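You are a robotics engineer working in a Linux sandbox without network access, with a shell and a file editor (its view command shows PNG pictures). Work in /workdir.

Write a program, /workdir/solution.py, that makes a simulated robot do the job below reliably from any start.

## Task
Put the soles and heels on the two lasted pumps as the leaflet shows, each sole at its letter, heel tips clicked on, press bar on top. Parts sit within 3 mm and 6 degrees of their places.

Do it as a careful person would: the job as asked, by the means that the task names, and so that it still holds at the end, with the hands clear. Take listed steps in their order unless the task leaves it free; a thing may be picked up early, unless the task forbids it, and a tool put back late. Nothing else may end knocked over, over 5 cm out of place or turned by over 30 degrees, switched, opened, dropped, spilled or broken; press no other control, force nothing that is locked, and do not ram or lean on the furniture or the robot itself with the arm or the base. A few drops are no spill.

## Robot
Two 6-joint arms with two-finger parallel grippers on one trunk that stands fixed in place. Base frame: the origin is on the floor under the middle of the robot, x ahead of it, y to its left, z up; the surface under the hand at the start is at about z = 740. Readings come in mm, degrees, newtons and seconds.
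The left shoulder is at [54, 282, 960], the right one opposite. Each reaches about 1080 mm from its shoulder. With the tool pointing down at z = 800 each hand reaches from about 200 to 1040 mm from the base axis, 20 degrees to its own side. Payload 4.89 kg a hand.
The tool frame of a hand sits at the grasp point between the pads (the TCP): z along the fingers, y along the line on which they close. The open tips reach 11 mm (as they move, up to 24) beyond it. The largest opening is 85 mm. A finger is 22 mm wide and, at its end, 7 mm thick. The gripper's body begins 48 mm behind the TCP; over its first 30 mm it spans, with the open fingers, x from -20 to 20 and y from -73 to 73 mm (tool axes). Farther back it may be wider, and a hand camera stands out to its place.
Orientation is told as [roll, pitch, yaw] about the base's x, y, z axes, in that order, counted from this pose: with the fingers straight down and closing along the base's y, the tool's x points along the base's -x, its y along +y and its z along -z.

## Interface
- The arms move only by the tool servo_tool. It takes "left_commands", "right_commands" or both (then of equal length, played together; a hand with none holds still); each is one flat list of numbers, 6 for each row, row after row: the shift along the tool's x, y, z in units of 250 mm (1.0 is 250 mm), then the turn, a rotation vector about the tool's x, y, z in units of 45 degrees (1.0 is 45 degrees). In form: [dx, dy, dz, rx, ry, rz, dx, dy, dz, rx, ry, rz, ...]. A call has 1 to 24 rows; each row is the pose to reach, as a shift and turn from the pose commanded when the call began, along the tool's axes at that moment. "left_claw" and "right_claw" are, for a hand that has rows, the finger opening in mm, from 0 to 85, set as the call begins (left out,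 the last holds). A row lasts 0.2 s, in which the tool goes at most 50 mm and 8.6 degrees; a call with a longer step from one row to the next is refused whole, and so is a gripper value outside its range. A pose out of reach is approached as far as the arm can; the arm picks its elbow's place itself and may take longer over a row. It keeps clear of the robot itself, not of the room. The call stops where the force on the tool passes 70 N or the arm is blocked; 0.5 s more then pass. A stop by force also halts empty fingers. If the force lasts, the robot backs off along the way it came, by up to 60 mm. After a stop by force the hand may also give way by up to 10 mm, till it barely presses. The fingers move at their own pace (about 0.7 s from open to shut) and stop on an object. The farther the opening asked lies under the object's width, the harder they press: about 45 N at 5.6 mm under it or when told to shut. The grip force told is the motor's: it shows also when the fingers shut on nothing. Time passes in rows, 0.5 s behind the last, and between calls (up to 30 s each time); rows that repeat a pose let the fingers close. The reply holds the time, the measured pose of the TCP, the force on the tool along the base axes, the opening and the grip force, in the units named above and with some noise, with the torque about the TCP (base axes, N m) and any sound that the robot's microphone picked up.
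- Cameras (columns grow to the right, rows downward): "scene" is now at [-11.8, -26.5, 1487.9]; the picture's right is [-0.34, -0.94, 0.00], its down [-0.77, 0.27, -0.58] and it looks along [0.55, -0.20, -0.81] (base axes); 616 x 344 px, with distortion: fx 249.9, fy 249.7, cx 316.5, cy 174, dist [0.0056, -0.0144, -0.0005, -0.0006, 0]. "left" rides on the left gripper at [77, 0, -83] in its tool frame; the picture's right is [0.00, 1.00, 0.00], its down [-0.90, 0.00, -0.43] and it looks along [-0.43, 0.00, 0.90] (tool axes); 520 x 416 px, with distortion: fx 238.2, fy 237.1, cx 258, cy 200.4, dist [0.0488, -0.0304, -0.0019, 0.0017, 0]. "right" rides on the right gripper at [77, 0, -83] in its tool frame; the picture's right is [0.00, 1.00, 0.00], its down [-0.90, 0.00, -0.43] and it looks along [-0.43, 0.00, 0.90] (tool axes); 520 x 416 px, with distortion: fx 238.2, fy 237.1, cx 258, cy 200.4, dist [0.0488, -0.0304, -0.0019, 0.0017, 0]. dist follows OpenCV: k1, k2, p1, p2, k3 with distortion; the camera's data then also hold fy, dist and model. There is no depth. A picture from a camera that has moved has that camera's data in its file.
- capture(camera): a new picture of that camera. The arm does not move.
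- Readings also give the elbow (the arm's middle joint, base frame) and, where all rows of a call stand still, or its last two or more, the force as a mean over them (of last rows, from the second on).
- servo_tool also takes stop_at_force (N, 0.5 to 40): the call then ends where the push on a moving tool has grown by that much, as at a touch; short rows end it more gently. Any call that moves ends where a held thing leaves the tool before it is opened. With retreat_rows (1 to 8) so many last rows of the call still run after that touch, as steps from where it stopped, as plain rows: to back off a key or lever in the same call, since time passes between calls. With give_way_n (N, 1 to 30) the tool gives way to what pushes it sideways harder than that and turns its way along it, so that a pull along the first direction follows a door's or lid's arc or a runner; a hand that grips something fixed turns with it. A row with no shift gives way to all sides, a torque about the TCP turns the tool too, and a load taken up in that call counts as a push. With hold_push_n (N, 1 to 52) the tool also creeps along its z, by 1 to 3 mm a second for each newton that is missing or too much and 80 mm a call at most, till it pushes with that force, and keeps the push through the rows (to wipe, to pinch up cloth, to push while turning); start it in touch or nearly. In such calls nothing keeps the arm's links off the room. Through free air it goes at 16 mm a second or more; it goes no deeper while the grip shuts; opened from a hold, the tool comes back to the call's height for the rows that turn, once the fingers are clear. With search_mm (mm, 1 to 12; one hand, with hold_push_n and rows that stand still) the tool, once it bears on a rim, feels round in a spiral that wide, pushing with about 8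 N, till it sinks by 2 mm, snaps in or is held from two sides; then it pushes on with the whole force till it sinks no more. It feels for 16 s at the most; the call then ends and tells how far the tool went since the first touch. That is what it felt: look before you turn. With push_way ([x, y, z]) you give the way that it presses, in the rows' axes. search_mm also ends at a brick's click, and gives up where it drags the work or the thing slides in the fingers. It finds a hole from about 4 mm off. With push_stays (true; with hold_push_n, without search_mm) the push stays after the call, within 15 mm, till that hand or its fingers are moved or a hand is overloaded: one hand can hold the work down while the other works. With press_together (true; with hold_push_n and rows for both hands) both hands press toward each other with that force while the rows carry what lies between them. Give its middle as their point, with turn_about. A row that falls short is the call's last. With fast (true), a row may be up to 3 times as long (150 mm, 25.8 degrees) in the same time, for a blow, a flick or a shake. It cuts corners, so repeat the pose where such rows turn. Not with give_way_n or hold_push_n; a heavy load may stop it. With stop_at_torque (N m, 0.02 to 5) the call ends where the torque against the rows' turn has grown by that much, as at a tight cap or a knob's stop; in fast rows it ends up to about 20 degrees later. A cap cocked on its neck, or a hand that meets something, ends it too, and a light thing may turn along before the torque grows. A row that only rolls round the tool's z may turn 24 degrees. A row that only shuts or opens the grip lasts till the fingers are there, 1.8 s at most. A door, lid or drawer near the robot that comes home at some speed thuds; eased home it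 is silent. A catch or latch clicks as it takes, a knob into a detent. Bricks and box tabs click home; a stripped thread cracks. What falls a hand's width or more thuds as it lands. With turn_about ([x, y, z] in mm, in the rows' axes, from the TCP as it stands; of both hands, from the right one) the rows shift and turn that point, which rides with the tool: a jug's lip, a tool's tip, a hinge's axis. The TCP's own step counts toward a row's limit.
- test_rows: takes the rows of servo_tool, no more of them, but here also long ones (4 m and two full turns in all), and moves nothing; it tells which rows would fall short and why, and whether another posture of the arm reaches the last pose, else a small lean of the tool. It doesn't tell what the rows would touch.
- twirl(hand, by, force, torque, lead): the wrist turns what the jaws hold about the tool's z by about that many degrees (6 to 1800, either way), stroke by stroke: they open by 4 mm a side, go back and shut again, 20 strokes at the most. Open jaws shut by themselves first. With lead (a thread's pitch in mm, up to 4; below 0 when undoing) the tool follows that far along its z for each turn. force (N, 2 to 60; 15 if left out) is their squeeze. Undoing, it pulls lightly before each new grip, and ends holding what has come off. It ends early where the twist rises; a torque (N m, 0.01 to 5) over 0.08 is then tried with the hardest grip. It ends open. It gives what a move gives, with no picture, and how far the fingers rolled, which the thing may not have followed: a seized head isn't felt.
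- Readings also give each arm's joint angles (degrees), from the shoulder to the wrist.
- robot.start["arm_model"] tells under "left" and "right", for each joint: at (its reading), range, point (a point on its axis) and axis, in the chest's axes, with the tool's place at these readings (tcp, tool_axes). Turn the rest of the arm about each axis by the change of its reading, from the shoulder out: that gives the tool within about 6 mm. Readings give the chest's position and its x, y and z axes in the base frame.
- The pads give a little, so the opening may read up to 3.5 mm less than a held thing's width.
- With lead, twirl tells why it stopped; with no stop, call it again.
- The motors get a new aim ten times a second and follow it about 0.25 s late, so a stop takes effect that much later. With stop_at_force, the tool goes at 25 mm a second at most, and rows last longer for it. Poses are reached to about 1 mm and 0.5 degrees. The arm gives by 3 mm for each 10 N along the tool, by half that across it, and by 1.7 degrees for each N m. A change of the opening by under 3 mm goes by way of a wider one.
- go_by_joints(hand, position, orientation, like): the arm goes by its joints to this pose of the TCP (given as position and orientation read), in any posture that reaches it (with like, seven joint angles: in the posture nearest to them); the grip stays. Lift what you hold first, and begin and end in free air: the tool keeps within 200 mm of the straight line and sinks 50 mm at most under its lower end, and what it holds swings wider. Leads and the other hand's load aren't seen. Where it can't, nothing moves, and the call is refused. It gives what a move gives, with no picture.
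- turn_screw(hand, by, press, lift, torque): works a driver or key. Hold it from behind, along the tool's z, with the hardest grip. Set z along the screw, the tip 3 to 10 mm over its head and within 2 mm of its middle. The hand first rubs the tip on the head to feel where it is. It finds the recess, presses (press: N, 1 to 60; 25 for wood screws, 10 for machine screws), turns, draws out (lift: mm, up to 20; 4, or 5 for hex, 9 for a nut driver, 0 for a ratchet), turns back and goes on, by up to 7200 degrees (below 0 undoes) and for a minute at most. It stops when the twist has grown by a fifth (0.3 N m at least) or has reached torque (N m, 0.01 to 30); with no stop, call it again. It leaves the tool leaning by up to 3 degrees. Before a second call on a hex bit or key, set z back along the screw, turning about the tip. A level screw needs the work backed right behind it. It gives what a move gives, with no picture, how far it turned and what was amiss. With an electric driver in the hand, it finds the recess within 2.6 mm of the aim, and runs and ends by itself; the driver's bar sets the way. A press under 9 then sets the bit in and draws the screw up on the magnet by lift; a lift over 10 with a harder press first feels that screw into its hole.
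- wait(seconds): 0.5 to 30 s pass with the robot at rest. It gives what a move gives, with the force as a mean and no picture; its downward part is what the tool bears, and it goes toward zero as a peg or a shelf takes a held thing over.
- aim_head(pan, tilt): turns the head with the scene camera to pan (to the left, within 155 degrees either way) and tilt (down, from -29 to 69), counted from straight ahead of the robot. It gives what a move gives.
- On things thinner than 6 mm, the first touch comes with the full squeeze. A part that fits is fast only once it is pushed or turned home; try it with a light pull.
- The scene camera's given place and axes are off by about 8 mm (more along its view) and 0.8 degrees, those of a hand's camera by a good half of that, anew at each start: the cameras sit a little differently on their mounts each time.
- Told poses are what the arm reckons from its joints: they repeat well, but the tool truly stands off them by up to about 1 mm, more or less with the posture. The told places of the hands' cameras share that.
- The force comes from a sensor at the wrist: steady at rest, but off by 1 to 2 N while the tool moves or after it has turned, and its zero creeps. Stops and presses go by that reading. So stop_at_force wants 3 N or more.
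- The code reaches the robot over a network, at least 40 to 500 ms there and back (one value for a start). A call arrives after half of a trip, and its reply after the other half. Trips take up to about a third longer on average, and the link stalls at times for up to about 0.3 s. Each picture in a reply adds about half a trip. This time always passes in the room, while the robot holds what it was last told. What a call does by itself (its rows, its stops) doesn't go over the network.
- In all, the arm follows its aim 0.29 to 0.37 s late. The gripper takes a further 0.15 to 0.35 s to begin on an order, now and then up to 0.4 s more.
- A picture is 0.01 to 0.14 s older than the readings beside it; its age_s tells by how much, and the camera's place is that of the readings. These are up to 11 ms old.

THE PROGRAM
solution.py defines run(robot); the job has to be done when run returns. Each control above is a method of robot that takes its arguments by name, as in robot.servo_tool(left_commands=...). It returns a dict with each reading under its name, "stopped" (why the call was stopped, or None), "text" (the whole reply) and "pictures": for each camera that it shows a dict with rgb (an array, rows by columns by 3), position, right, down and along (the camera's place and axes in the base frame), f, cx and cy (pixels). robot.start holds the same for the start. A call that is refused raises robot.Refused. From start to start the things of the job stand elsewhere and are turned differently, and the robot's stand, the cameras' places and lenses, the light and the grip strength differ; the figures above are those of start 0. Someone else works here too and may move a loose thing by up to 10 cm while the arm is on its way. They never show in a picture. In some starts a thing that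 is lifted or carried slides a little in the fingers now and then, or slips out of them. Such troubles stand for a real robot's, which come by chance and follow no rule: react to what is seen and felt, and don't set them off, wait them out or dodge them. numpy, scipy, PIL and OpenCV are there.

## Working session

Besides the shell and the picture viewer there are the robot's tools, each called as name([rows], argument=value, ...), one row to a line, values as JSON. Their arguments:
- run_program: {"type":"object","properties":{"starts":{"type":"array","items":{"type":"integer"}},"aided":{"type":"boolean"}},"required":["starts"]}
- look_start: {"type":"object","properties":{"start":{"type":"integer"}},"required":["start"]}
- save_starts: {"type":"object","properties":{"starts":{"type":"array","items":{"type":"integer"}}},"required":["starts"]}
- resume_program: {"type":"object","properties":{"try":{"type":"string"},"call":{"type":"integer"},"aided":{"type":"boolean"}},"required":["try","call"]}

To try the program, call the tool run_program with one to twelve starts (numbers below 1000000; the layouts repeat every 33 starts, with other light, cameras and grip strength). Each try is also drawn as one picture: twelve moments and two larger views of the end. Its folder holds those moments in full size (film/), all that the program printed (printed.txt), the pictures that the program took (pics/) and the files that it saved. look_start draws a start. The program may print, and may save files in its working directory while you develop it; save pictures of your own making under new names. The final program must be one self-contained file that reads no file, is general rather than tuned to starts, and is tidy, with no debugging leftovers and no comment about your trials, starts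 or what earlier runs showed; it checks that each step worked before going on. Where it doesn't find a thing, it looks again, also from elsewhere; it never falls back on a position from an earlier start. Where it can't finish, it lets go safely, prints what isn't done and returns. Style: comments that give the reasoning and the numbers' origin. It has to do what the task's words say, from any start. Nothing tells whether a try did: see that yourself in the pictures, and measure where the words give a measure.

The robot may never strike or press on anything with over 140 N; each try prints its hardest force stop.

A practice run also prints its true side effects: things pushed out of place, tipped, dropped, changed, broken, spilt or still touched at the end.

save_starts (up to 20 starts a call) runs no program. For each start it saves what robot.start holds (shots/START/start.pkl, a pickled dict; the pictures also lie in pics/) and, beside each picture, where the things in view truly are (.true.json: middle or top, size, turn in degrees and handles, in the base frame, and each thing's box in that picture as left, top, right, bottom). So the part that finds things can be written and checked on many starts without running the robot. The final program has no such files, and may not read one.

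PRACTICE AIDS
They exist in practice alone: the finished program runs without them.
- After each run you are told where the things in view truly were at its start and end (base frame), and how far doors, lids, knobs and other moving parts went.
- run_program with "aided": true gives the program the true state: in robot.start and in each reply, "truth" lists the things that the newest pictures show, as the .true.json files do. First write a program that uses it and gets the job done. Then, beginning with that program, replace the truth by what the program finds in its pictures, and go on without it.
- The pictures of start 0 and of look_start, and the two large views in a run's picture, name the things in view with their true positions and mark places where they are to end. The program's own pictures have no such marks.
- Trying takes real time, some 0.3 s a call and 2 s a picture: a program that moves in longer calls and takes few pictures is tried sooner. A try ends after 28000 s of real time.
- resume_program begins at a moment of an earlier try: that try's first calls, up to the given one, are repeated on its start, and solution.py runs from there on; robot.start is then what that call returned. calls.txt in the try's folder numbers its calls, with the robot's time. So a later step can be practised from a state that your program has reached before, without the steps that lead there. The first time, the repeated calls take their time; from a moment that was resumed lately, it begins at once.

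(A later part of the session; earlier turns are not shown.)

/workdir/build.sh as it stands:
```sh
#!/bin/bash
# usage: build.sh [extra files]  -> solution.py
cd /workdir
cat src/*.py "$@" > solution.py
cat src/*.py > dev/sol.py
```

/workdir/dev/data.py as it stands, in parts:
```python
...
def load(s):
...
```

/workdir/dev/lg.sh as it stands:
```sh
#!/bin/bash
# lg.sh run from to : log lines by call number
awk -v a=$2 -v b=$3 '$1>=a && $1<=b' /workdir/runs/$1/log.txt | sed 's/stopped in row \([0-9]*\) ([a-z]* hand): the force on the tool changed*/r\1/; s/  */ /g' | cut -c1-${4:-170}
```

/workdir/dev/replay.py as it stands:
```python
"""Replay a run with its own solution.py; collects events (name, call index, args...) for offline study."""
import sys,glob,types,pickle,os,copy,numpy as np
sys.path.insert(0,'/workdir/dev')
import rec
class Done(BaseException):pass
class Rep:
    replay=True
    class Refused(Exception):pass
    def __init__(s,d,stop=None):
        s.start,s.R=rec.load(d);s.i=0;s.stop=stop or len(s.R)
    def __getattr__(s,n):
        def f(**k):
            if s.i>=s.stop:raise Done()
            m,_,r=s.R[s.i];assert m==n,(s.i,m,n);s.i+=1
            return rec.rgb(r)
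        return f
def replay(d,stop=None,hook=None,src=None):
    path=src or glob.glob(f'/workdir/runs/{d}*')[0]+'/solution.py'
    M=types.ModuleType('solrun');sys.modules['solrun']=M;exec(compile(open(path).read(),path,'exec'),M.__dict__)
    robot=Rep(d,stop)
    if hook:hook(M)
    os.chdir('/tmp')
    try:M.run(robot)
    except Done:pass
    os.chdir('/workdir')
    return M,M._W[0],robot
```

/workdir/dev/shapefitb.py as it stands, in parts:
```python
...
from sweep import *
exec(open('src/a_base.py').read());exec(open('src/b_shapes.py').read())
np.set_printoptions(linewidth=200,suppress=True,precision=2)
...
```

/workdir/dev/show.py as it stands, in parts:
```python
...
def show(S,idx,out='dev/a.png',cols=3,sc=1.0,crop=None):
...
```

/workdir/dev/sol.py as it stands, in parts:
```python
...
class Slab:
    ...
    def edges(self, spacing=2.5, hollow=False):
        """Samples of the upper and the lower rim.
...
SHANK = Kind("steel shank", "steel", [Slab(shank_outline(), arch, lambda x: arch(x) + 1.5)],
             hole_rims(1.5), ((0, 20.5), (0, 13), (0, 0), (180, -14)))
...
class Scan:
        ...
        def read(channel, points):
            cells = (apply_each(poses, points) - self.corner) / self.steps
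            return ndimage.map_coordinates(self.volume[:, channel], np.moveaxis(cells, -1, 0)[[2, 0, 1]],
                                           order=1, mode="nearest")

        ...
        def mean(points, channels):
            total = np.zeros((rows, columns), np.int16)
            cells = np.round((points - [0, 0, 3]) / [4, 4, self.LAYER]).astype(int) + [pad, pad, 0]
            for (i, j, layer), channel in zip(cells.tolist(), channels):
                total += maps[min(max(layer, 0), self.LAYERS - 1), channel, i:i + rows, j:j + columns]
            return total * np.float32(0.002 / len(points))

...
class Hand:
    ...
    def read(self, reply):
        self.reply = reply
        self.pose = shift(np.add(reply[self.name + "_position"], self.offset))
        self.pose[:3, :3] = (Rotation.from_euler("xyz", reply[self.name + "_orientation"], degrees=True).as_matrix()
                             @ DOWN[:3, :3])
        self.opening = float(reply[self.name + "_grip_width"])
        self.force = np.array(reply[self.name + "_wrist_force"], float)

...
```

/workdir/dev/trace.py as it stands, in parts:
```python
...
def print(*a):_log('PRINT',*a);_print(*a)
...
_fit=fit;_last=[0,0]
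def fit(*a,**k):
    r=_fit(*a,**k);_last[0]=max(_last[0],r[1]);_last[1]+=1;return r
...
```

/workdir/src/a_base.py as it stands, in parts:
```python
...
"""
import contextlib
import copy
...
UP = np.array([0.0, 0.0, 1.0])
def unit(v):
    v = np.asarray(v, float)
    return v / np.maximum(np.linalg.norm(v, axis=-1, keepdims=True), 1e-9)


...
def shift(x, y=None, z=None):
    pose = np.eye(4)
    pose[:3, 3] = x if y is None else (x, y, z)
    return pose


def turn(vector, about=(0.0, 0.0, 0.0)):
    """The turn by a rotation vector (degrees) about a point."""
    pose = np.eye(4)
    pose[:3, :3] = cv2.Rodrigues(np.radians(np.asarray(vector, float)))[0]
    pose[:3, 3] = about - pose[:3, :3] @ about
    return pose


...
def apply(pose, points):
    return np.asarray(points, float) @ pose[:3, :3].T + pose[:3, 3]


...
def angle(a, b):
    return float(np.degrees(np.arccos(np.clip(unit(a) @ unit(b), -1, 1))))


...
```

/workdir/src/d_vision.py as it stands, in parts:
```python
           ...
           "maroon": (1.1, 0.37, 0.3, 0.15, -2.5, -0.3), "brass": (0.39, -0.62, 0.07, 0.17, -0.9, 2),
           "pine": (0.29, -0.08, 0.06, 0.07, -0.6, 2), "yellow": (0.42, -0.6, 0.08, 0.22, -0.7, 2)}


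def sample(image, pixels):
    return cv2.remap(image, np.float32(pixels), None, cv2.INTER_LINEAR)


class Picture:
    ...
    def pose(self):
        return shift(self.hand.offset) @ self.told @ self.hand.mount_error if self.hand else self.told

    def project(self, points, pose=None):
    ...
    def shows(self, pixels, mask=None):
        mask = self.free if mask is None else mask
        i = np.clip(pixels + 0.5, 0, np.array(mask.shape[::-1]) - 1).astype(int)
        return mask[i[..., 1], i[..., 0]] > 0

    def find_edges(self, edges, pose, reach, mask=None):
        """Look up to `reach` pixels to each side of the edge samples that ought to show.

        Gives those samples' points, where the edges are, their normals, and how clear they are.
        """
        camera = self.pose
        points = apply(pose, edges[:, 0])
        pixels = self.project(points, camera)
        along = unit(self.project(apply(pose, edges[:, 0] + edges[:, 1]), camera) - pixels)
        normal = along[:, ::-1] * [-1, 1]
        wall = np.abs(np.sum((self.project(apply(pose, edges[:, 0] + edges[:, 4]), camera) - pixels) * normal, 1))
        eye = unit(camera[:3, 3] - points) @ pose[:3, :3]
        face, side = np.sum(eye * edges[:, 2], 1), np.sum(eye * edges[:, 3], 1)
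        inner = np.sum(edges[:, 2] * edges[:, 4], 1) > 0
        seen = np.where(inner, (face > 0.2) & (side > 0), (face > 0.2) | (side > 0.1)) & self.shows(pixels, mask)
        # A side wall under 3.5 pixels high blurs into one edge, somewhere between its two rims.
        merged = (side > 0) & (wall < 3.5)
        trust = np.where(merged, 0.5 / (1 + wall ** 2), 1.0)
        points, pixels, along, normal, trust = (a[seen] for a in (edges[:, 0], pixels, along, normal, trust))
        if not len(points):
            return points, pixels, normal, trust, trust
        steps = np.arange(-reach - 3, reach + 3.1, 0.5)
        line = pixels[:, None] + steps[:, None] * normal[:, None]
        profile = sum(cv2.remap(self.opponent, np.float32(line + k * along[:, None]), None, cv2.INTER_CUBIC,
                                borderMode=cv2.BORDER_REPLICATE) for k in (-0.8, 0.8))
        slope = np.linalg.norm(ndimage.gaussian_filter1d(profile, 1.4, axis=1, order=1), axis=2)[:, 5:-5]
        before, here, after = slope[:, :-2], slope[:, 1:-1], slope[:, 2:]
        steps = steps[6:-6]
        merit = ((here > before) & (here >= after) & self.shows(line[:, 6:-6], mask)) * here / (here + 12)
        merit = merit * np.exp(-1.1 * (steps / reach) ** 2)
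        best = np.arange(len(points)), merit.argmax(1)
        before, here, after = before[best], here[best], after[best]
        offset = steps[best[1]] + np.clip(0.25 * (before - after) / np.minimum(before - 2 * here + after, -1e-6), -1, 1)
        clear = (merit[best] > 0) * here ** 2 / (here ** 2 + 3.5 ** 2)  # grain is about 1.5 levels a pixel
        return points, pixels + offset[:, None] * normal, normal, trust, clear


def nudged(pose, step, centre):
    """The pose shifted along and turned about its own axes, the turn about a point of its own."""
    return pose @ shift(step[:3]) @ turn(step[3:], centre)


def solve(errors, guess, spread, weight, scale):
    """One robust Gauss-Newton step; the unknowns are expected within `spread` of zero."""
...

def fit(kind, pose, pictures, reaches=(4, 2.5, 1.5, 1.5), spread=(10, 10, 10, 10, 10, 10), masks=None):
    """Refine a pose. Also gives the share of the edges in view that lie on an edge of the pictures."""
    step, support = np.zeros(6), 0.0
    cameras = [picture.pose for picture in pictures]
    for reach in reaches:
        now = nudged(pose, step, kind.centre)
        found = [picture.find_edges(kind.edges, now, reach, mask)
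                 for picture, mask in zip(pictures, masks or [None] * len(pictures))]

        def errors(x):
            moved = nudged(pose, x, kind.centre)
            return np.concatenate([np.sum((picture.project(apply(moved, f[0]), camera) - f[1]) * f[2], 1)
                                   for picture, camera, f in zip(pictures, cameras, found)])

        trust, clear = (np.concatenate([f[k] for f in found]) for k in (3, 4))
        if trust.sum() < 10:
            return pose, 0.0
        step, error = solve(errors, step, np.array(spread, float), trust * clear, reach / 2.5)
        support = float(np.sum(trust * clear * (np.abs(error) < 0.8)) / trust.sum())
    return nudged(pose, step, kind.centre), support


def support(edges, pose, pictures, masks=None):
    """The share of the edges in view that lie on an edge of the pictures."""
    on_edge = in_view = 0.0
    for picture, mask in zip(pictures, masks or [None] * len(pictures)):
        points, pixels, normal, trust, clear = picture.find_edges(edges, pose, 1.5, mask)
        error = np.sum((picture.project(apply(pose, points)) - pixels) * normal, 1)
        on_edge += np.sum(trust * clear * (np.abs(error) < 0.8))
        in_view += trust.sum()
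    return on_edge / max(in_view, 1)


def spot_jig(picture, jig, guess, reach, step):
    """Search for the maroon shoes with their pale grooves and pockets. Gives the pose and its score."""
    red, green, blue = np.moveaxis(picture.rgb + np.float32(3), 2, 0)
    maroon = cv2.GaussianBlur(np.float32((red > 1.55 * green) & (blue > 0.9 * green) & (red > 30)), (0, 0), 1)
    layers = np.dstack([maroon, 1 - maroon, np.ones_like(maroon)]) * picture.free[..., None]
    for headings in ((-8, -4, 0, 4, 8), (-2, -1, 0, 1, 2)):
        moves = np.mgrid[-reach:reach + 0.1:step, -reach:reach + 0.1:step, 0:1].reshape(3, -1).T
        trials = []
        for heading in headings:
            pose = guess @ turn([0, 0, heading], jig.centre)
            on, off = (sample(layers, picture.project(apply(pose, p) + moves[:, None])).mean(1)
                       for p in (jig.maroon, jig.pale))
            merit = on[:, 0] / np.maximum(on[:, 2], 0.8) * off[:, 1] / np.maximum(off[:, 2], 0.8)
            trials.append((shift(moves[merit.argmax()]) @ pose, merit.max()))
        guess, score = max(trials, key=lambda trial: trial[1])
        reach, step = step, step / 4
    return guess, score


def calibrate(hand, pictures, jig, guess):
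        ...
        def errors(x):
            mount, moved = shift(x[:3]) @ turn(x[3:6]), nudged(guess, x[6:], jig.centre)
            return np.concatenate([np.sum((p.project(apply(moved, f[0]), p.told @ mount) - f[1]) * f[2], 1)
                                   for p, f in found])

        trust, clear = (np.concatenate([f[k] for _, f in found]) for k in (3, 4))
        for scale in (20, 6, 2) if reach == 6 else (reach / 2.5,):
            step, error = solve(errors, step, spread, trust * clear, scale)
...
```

View /workdir/dev/a.png

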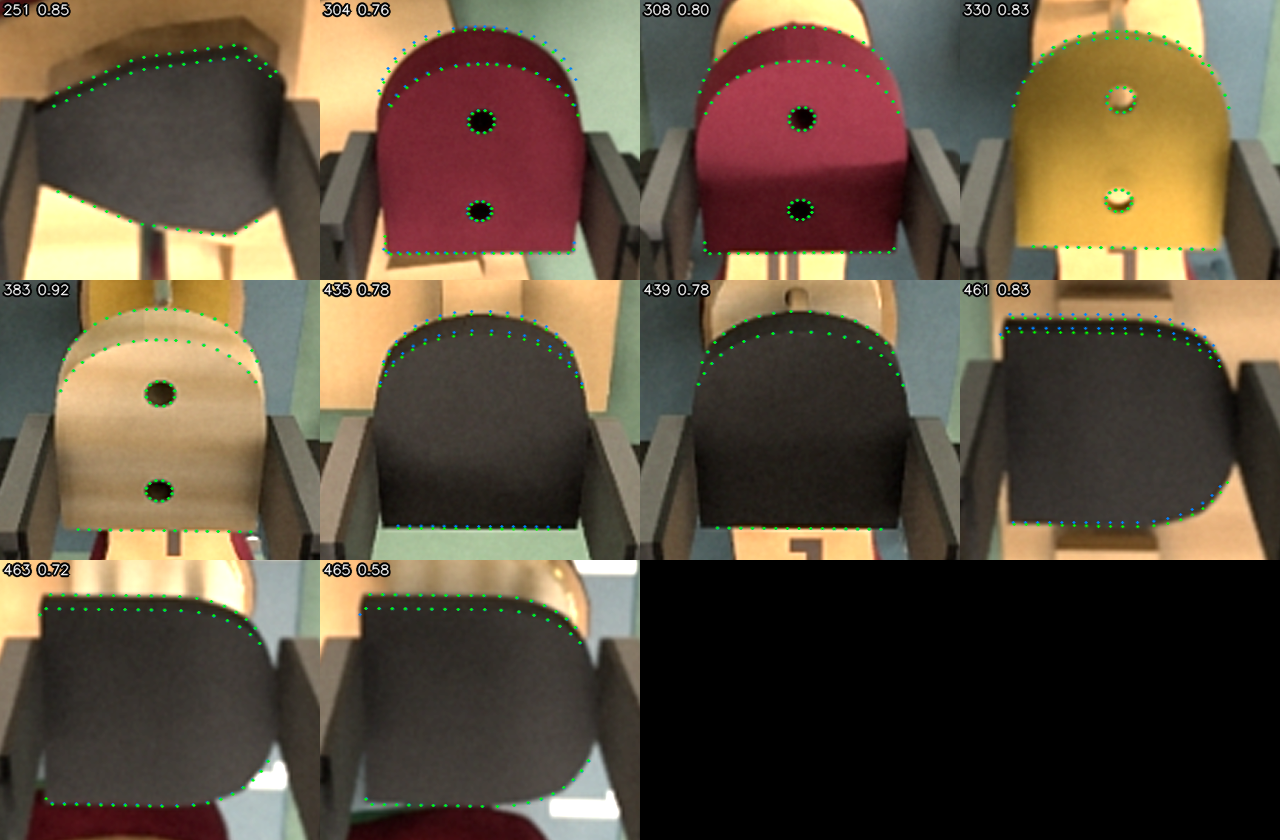

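```bash
cd /workdir && cat dev/data.py
cp dev/sol.py dev/sol_old.py
```

```text
from viz import *
import sol,pickle,glob,os,time
np.set_printoptions(precision=2,suppress=True,linewidth=170)
STARTS=[35,36,47,45,53,40,65,54,52]
K={k.name:k for k in[SHANK,CORK,PAD,BLOCK,TRIM,LIFT,TIP,BAR,*SOLES.values()]}
_jig=[]
def get_jig():
    if not _jig:_jig.append(Jig())
    return _jig[0]
sol.Jig_=sol.Jig
def load(s):
    d=pickle.load(open(sorted(glob.glob(f'/workdir/runs/*_start{s}/survey.pkl'))[-1],'rb'))
    class R: start=d['start']
    j=get_jig();sol.Jig=lambda:j;W=Planner(R);sol.Jig=sol.Jig_
    H={h.name:h for h in W.hands}
    def pic(e):
        h=H[e[0]];h.pose=e[3].copy();h.pose[:3,3]+=h.offset;h.opening=e[4];p=Picture(e[2],h);p.tag=e[1];return p
    W.jig_pose=d['J'];W.cal=[]
    for h in W.hands:
        J,sup=calibrate(h,[pic(e) for e in d['log'] if e[0]==h.name and e[1] in('cal','survey')],W.jig,W.jig_pose);W.cal.append((J,sup))
        if h is W.hands[0]:W.jig_pose=J
    W.all=[pic(e) for e in d['log']]
    W.survey=[p for p in W.all if p.tag in('cal','survey')]
    T=[]
    for t in d['truth']:
        if t['name'] in K and not any(t['name']==u['name'] and np.linalg.norm(np.subtract(t['centre'],u['centre']))<8 for u in T):T.append(t)
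    for t in T:
        t['kind']=k=K[t['name']];t['close']=[p for p in W.all if p.tag==(t['name'],tuple(t['centre']))]
        t['pose']=flat(t['centre'],t['yaw']+(0 if k is BAR else 90))@turn([0,t.get('tilt',0) if k.radius>60 and t.get('tilt',0)<25 else 0,0])@shift(-k.centre-([0,0,13] if k is BAR else 0))
    W.truth=T;W.start=s
    return W
def mosaic(W,pics,z=750,cell=1.6):
    y,x=np.meshgrid(np.arange(560,-500,-cell),np.arange(410,-330,-cell));P=apply(W.jig_pose,np.stack([x,y,0*x+z-835],-1))
    out=np.zeros(x.shape+(3,),np.uint8);best=np.zeros(x.shape)
    for p in pics:
        px=p.project(P);e=p.pose[:3,3]-P;w=unit(e)[...,2]**2/np.linalg.norm(e,axis=-1)*p.shows(px,p.past_shoes(W.jig,W.jig_pose))
        m=w>best;out[m]=sample(p.rgb,px)[m];best[m]=w[m]
    return np.ascontiguousarray(out[...,::-1])
def topdraw(W,im,things,cell=1.6,col=(0,255,0)):
    for t in things:
        p=apply(inverse(W.jig_pose)@t.pose,np.vstack([t.kind.rim,t.kind.marks])[:,0])
        for x,y,_ in p:cv2.circle(im,(int((560-y)/cell*16),int((410-x)/cell*16)),12,col,-1,cv2.LINE_AA,4)
    return im
def full_scan(W):return Scan(W,W.survey,apply(W.jig_pose,[-350,-490,0]),apply(W.jig_pose,[415,620,0]),[*K.values(),*BOARDS.values()])
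```

```bash
cd /workdir && python3 - <<'E'
p='src/d_vision.py';s=open(p).read()
a=s.index('    def find_edges(');b=s.index('def nudged(')
s=s[:a]+'''    def find_edges(self, edges, pose, reach, mask=None):
        """Look up to `reach` pixels to each side of the edge samples that ought to show."""
        camera = self.pose
        points = apply(pose, edges[:, 0])
        pixels = self.project(points, camera)
        along, outward, wall = (self.project(apply(pose, edges[:, 0] + edges[:, k]), camera) - pixels
                                for k in (1, 3, 4))
        along = unit(along)
        normal = along[:, ::-1] * [-1, 1]
        outward, wall = np.sign(np.sum(outward * normal, 1)), np.abs(np.sum(wall * normal, 1))
        eye = unit(camera[:3, 3] - points) @ pose[:3, :3]
        face, side = np.sum(eye * edges[:, 2], 1), np.sum(eye * edges[:, 3], 1)
        inner = np.sum(edges[:, 2] * edges[:, 4], 1) > 0
        seen = np.where(inner, (face > 0.2) & (side > 0), (face > 0.2) | (side > 0.1)) & self.shows(pixels, mask)
        # A side wall under 3.5 pixels high blurs into one edge, somewhere between its two rims.
        # The crease atop a higher one is faint, and must not be mistaken for the outline below it.
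        merged = (side > 0) & (wall < 3.5)
        crease = (face > 0) & (side > 0) & ~merged
        seen &= ~crease | (wall > 1.6 * reach)
        trust = np.where(merged, 0.5 / (1 + wall ** 2), np.where(crease, 0.6, 1.0))
        points, pixels, along, normal, outward, trust = (
            a[seen] for a in (edges[:, 0], pixels, along, normal, outward * ~crease, trust))
        if not len(points):
            return Edges(points, pixels, normal, outward, trust, trust)
        steps = np.arange(-reach - 3, reach + 3.1, 0.5)
        line = pixels[:, None] + steps[:, None] * normal[:, None]
        profile = sum(cv2.remap(self.opponent, np.float32(line + k * along[:, None]), None, cv2.INTER_CUBIC,
                                borderMode=cv2.BORDER_REPLICATE) for k in (-0.8, 0.8))
        slope = np.linalg.norm(ndimage.gaussian_filter1d(profile, 1.4, axis=1, order=1), axis=2)[:, 5:-5]
        before, here, after = slope[:, :-2], slope[:, 1:-1], slope[:, 2:]
        steps = steps[6:-6]
        merit = ((here > before) & (here >= after) & self.shows(line[:, 6:-6], mask)) * here / (here + 12)
        merit = merit * np.exp(-1.1 * (steps / reach) ** 2)
        best = np.arange(len(points)), merit.argmax(1)
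        before, here, after = before[best], here[best], after[best]
        offset = steps[best[1]] + np.clip(0.25 * (before - after) / np.minimum(before - 2 * here + after, -1e-6), -1, 1)
        clear = (merit[best] > 0) * here ** 2 / (here ** 2 + 3.5 ** 2)  # grain is about 1.5 levels a pixel
        return Edges(points, pixels + offset[:, None] * normal, normal, outward, trust, clear)

    def misfit(self, found, pose, camera=None):
        """By how many pixels the edge samples, in this pose, miss the edges found."""
        return np.sum((self.project(apply(pose, found.points), camera) - found.pixels) * found.normal, 1)


'''+s[b:]
s=s.replace('''def sample(image, pixels):''','''# Edge samples of a shape, where a picture shows them, and how much each of them tells.
Edges = collections.namedtuple("Edges", "points pixels normal outward trust clear")


def sample(image, pixels):''').replace("-0.7, 2)}\n\n\n# Edge","-0.7, 2)}\n# Edge")
a=s.index('def fit(');b=s.index('def spot_jig(')
s=s[:a]+'''def fit(kind, pose, pictures, reaches=(4, 2.5, 1.5, 1.5), spread=(10, 10, 10, 10, 10, 10), masks=None):
    """Refine a pose. Also gives the share of the edges in view that lie on an edge of the pictures.

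    Blur makes light things look larger and dark ones smaller. So that this isn't taken for their
    distance, the outline may grow or shrink: that is the seventh unknown, in pixels.
    """
    step, share = np.zeros(7), 0.0
    cameras = [picture.pose for picture in pictures]
    for reach in reaches:
        now = nudged(pose, step, kind.centre)
        found = [picture.find_edges(kind.edges, now, reach, mask)
                 for picture, mask in zip(pictures, masks or [None] * len(pictures))]
        joined = Edges(*map(np.concatenate, zip(*found)))

        def errors(x):
            moved = nudged(pose, x, kind.centre)
            return x[6] * joined.outward + np.concatenate(
                [picture.misfit(edges, moved, camera) for picture, edges, camera in zip(pictures, found, cameras)])

        if joined.trust.sum() < 10:
            return pose, 0.0
        step, error = solve(errors, step, np.r_[spread, GROW], joined.trust * joined.clear, reach / 2.5)
        share = float(np.sum(joined.trust * joined.clear * (np.abs(error) < 0.8)) / joined.trust.sum())
    return nudged(pose, step, kind.centre), share


GROW = 0.5


def support(edges, pose, pictures, masks=None):
    """The share of the edges in view that lie on an edge of the pictures."""
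    on_edge = in_view = 0.0
    for picture, mask in zip(pictures, masks or [None] * len(pictures)):
        found = picture.find_edges(edges, pose, 1.5, mask)
        on_edge += np.sum(found.trust * found.clear * (np.abs(picture.misfit(found, pose)) < 0.8))
        in_view += found.trust.sum()
    return on_edge / max(in_view, 1)


'''+s[b:]
s=s.replace("turn(step[3:], centre)","turn(step[3:6], centre)")
s=s.replace('''            return np.concatenate([np.sum((p.project(apply(moved, f[0]), p.told @ mount) - f[1]) * f[2], 1)
                                   for p, f in found])

        trust, clear = (np.concatenate([f[k] for _, f in found]) for k in (3, 4))
''','''            return np.concatenate([picture.misfit(edges, moved, picture.told @ mount) for picture, edges in found])

        trust, clear = np.hstack([(edges.trust, edges.clear) for _, edges in found])
''')
open(p,'w').write(s)
p='src/a_base.py';s=open(p).read();s=s.replace("import contextlib","import collections\nimport contextlib");open(p,'w').write(s)
E
./build.sh dev/trace.py; cat > dev/t.py <<'E'
from data import *
import sol_old,collections
res=collections.defaultdict(list)
for s in [35,36,45,53,40,65,54,52]:
    W=load(s)
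    for t in W.truth:
        k=t['kind']
        if len(t['close'])<2 or t.get('tilt',0)>0 or k is SHANK:continue
        z0=t['foot_top_z'][0]
        for g in (0.001,0.2,0.5,1):
            sol.GROW=g
            T,sh=fit(k,t['pose']@shift(1,1,1),t['close'][:2])
            res[k.name[-7:],g].append([apply(T,k.centre)[2]-k.centre[2]-z0,angle(T[:3,2],UP),sh])
for n in sorted({a for a,b in res}):
    print(n,len(res[n,1]),*['| z%.2f+-%.2f t%.1f s%.2f'%(np.mean(a[:,0]),np.std(a[:,0]),np.mean(a[:,1]),np.mean(a[:,2])) for a in [np.array(res[n,g]) for g in (0.001,0.2,0.5,1)]])
E
cd dev; OMP_NUM_THREADS=1 timeout 500 python3 t.py
```

```text
 filler 15 | z-0.82+-0.46 t1.2 s0.82 | z-0.64+-0.42 t0.9 s0.83 | z-0.41+-0.42 t1.0 s0.85 | z-0.27+-0.47 t1.1 s0.85
eel tip 9 | z-0.46+-0.37 t0.9 s0.93 | z-0.48+-0.36 t1.0 s0.93 | z-0.55+-0.39 t1.1 s0.93 | z-0.60+-0.45 t1.2 s0.93
el lift 16 | z0.14+-0.48 t0.5 s0.95 | z0.03+-0.49 t0.4 s0.95 | z-0.03+-0.51 t0.3 s0.95 | z-0.05+-0.51 t0.3 s0.95
el trim 16 | z-0.34+-0.41 t0.8 s0.86 | z-0.35+-0.39 t0.7 s0.86 | z-0.38+-0.43 t0.7 s0.86 | z-0.39+-0.46 t0.7 s0.86
ess bar 8 | z-0.55+-0.34 t0.2 s0.90 | z-0.61+-0.29 t0.2 s0.90 | z-0.62+-0.31 t0.2 s0.90 | z-0.62+-0.31 t0.2 s0.90
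l block 11 | z-0.40+-0.24 t0.7 s0.86 | z-0.13+-0.27 t0.5 s0.88 | z0.04+-0.37 t0.4 s0.88 | z0.07+-0.39 t0.4 s0.89
outsole 8 | z-0.95+-0.42 t0.3 s0.88 | z-1.09+-0.39 t0.3 s0.88 | z-1.15+-0.40 t0.3 s0.88 | z-1.16+-0.40 t0.3 s0.88
```

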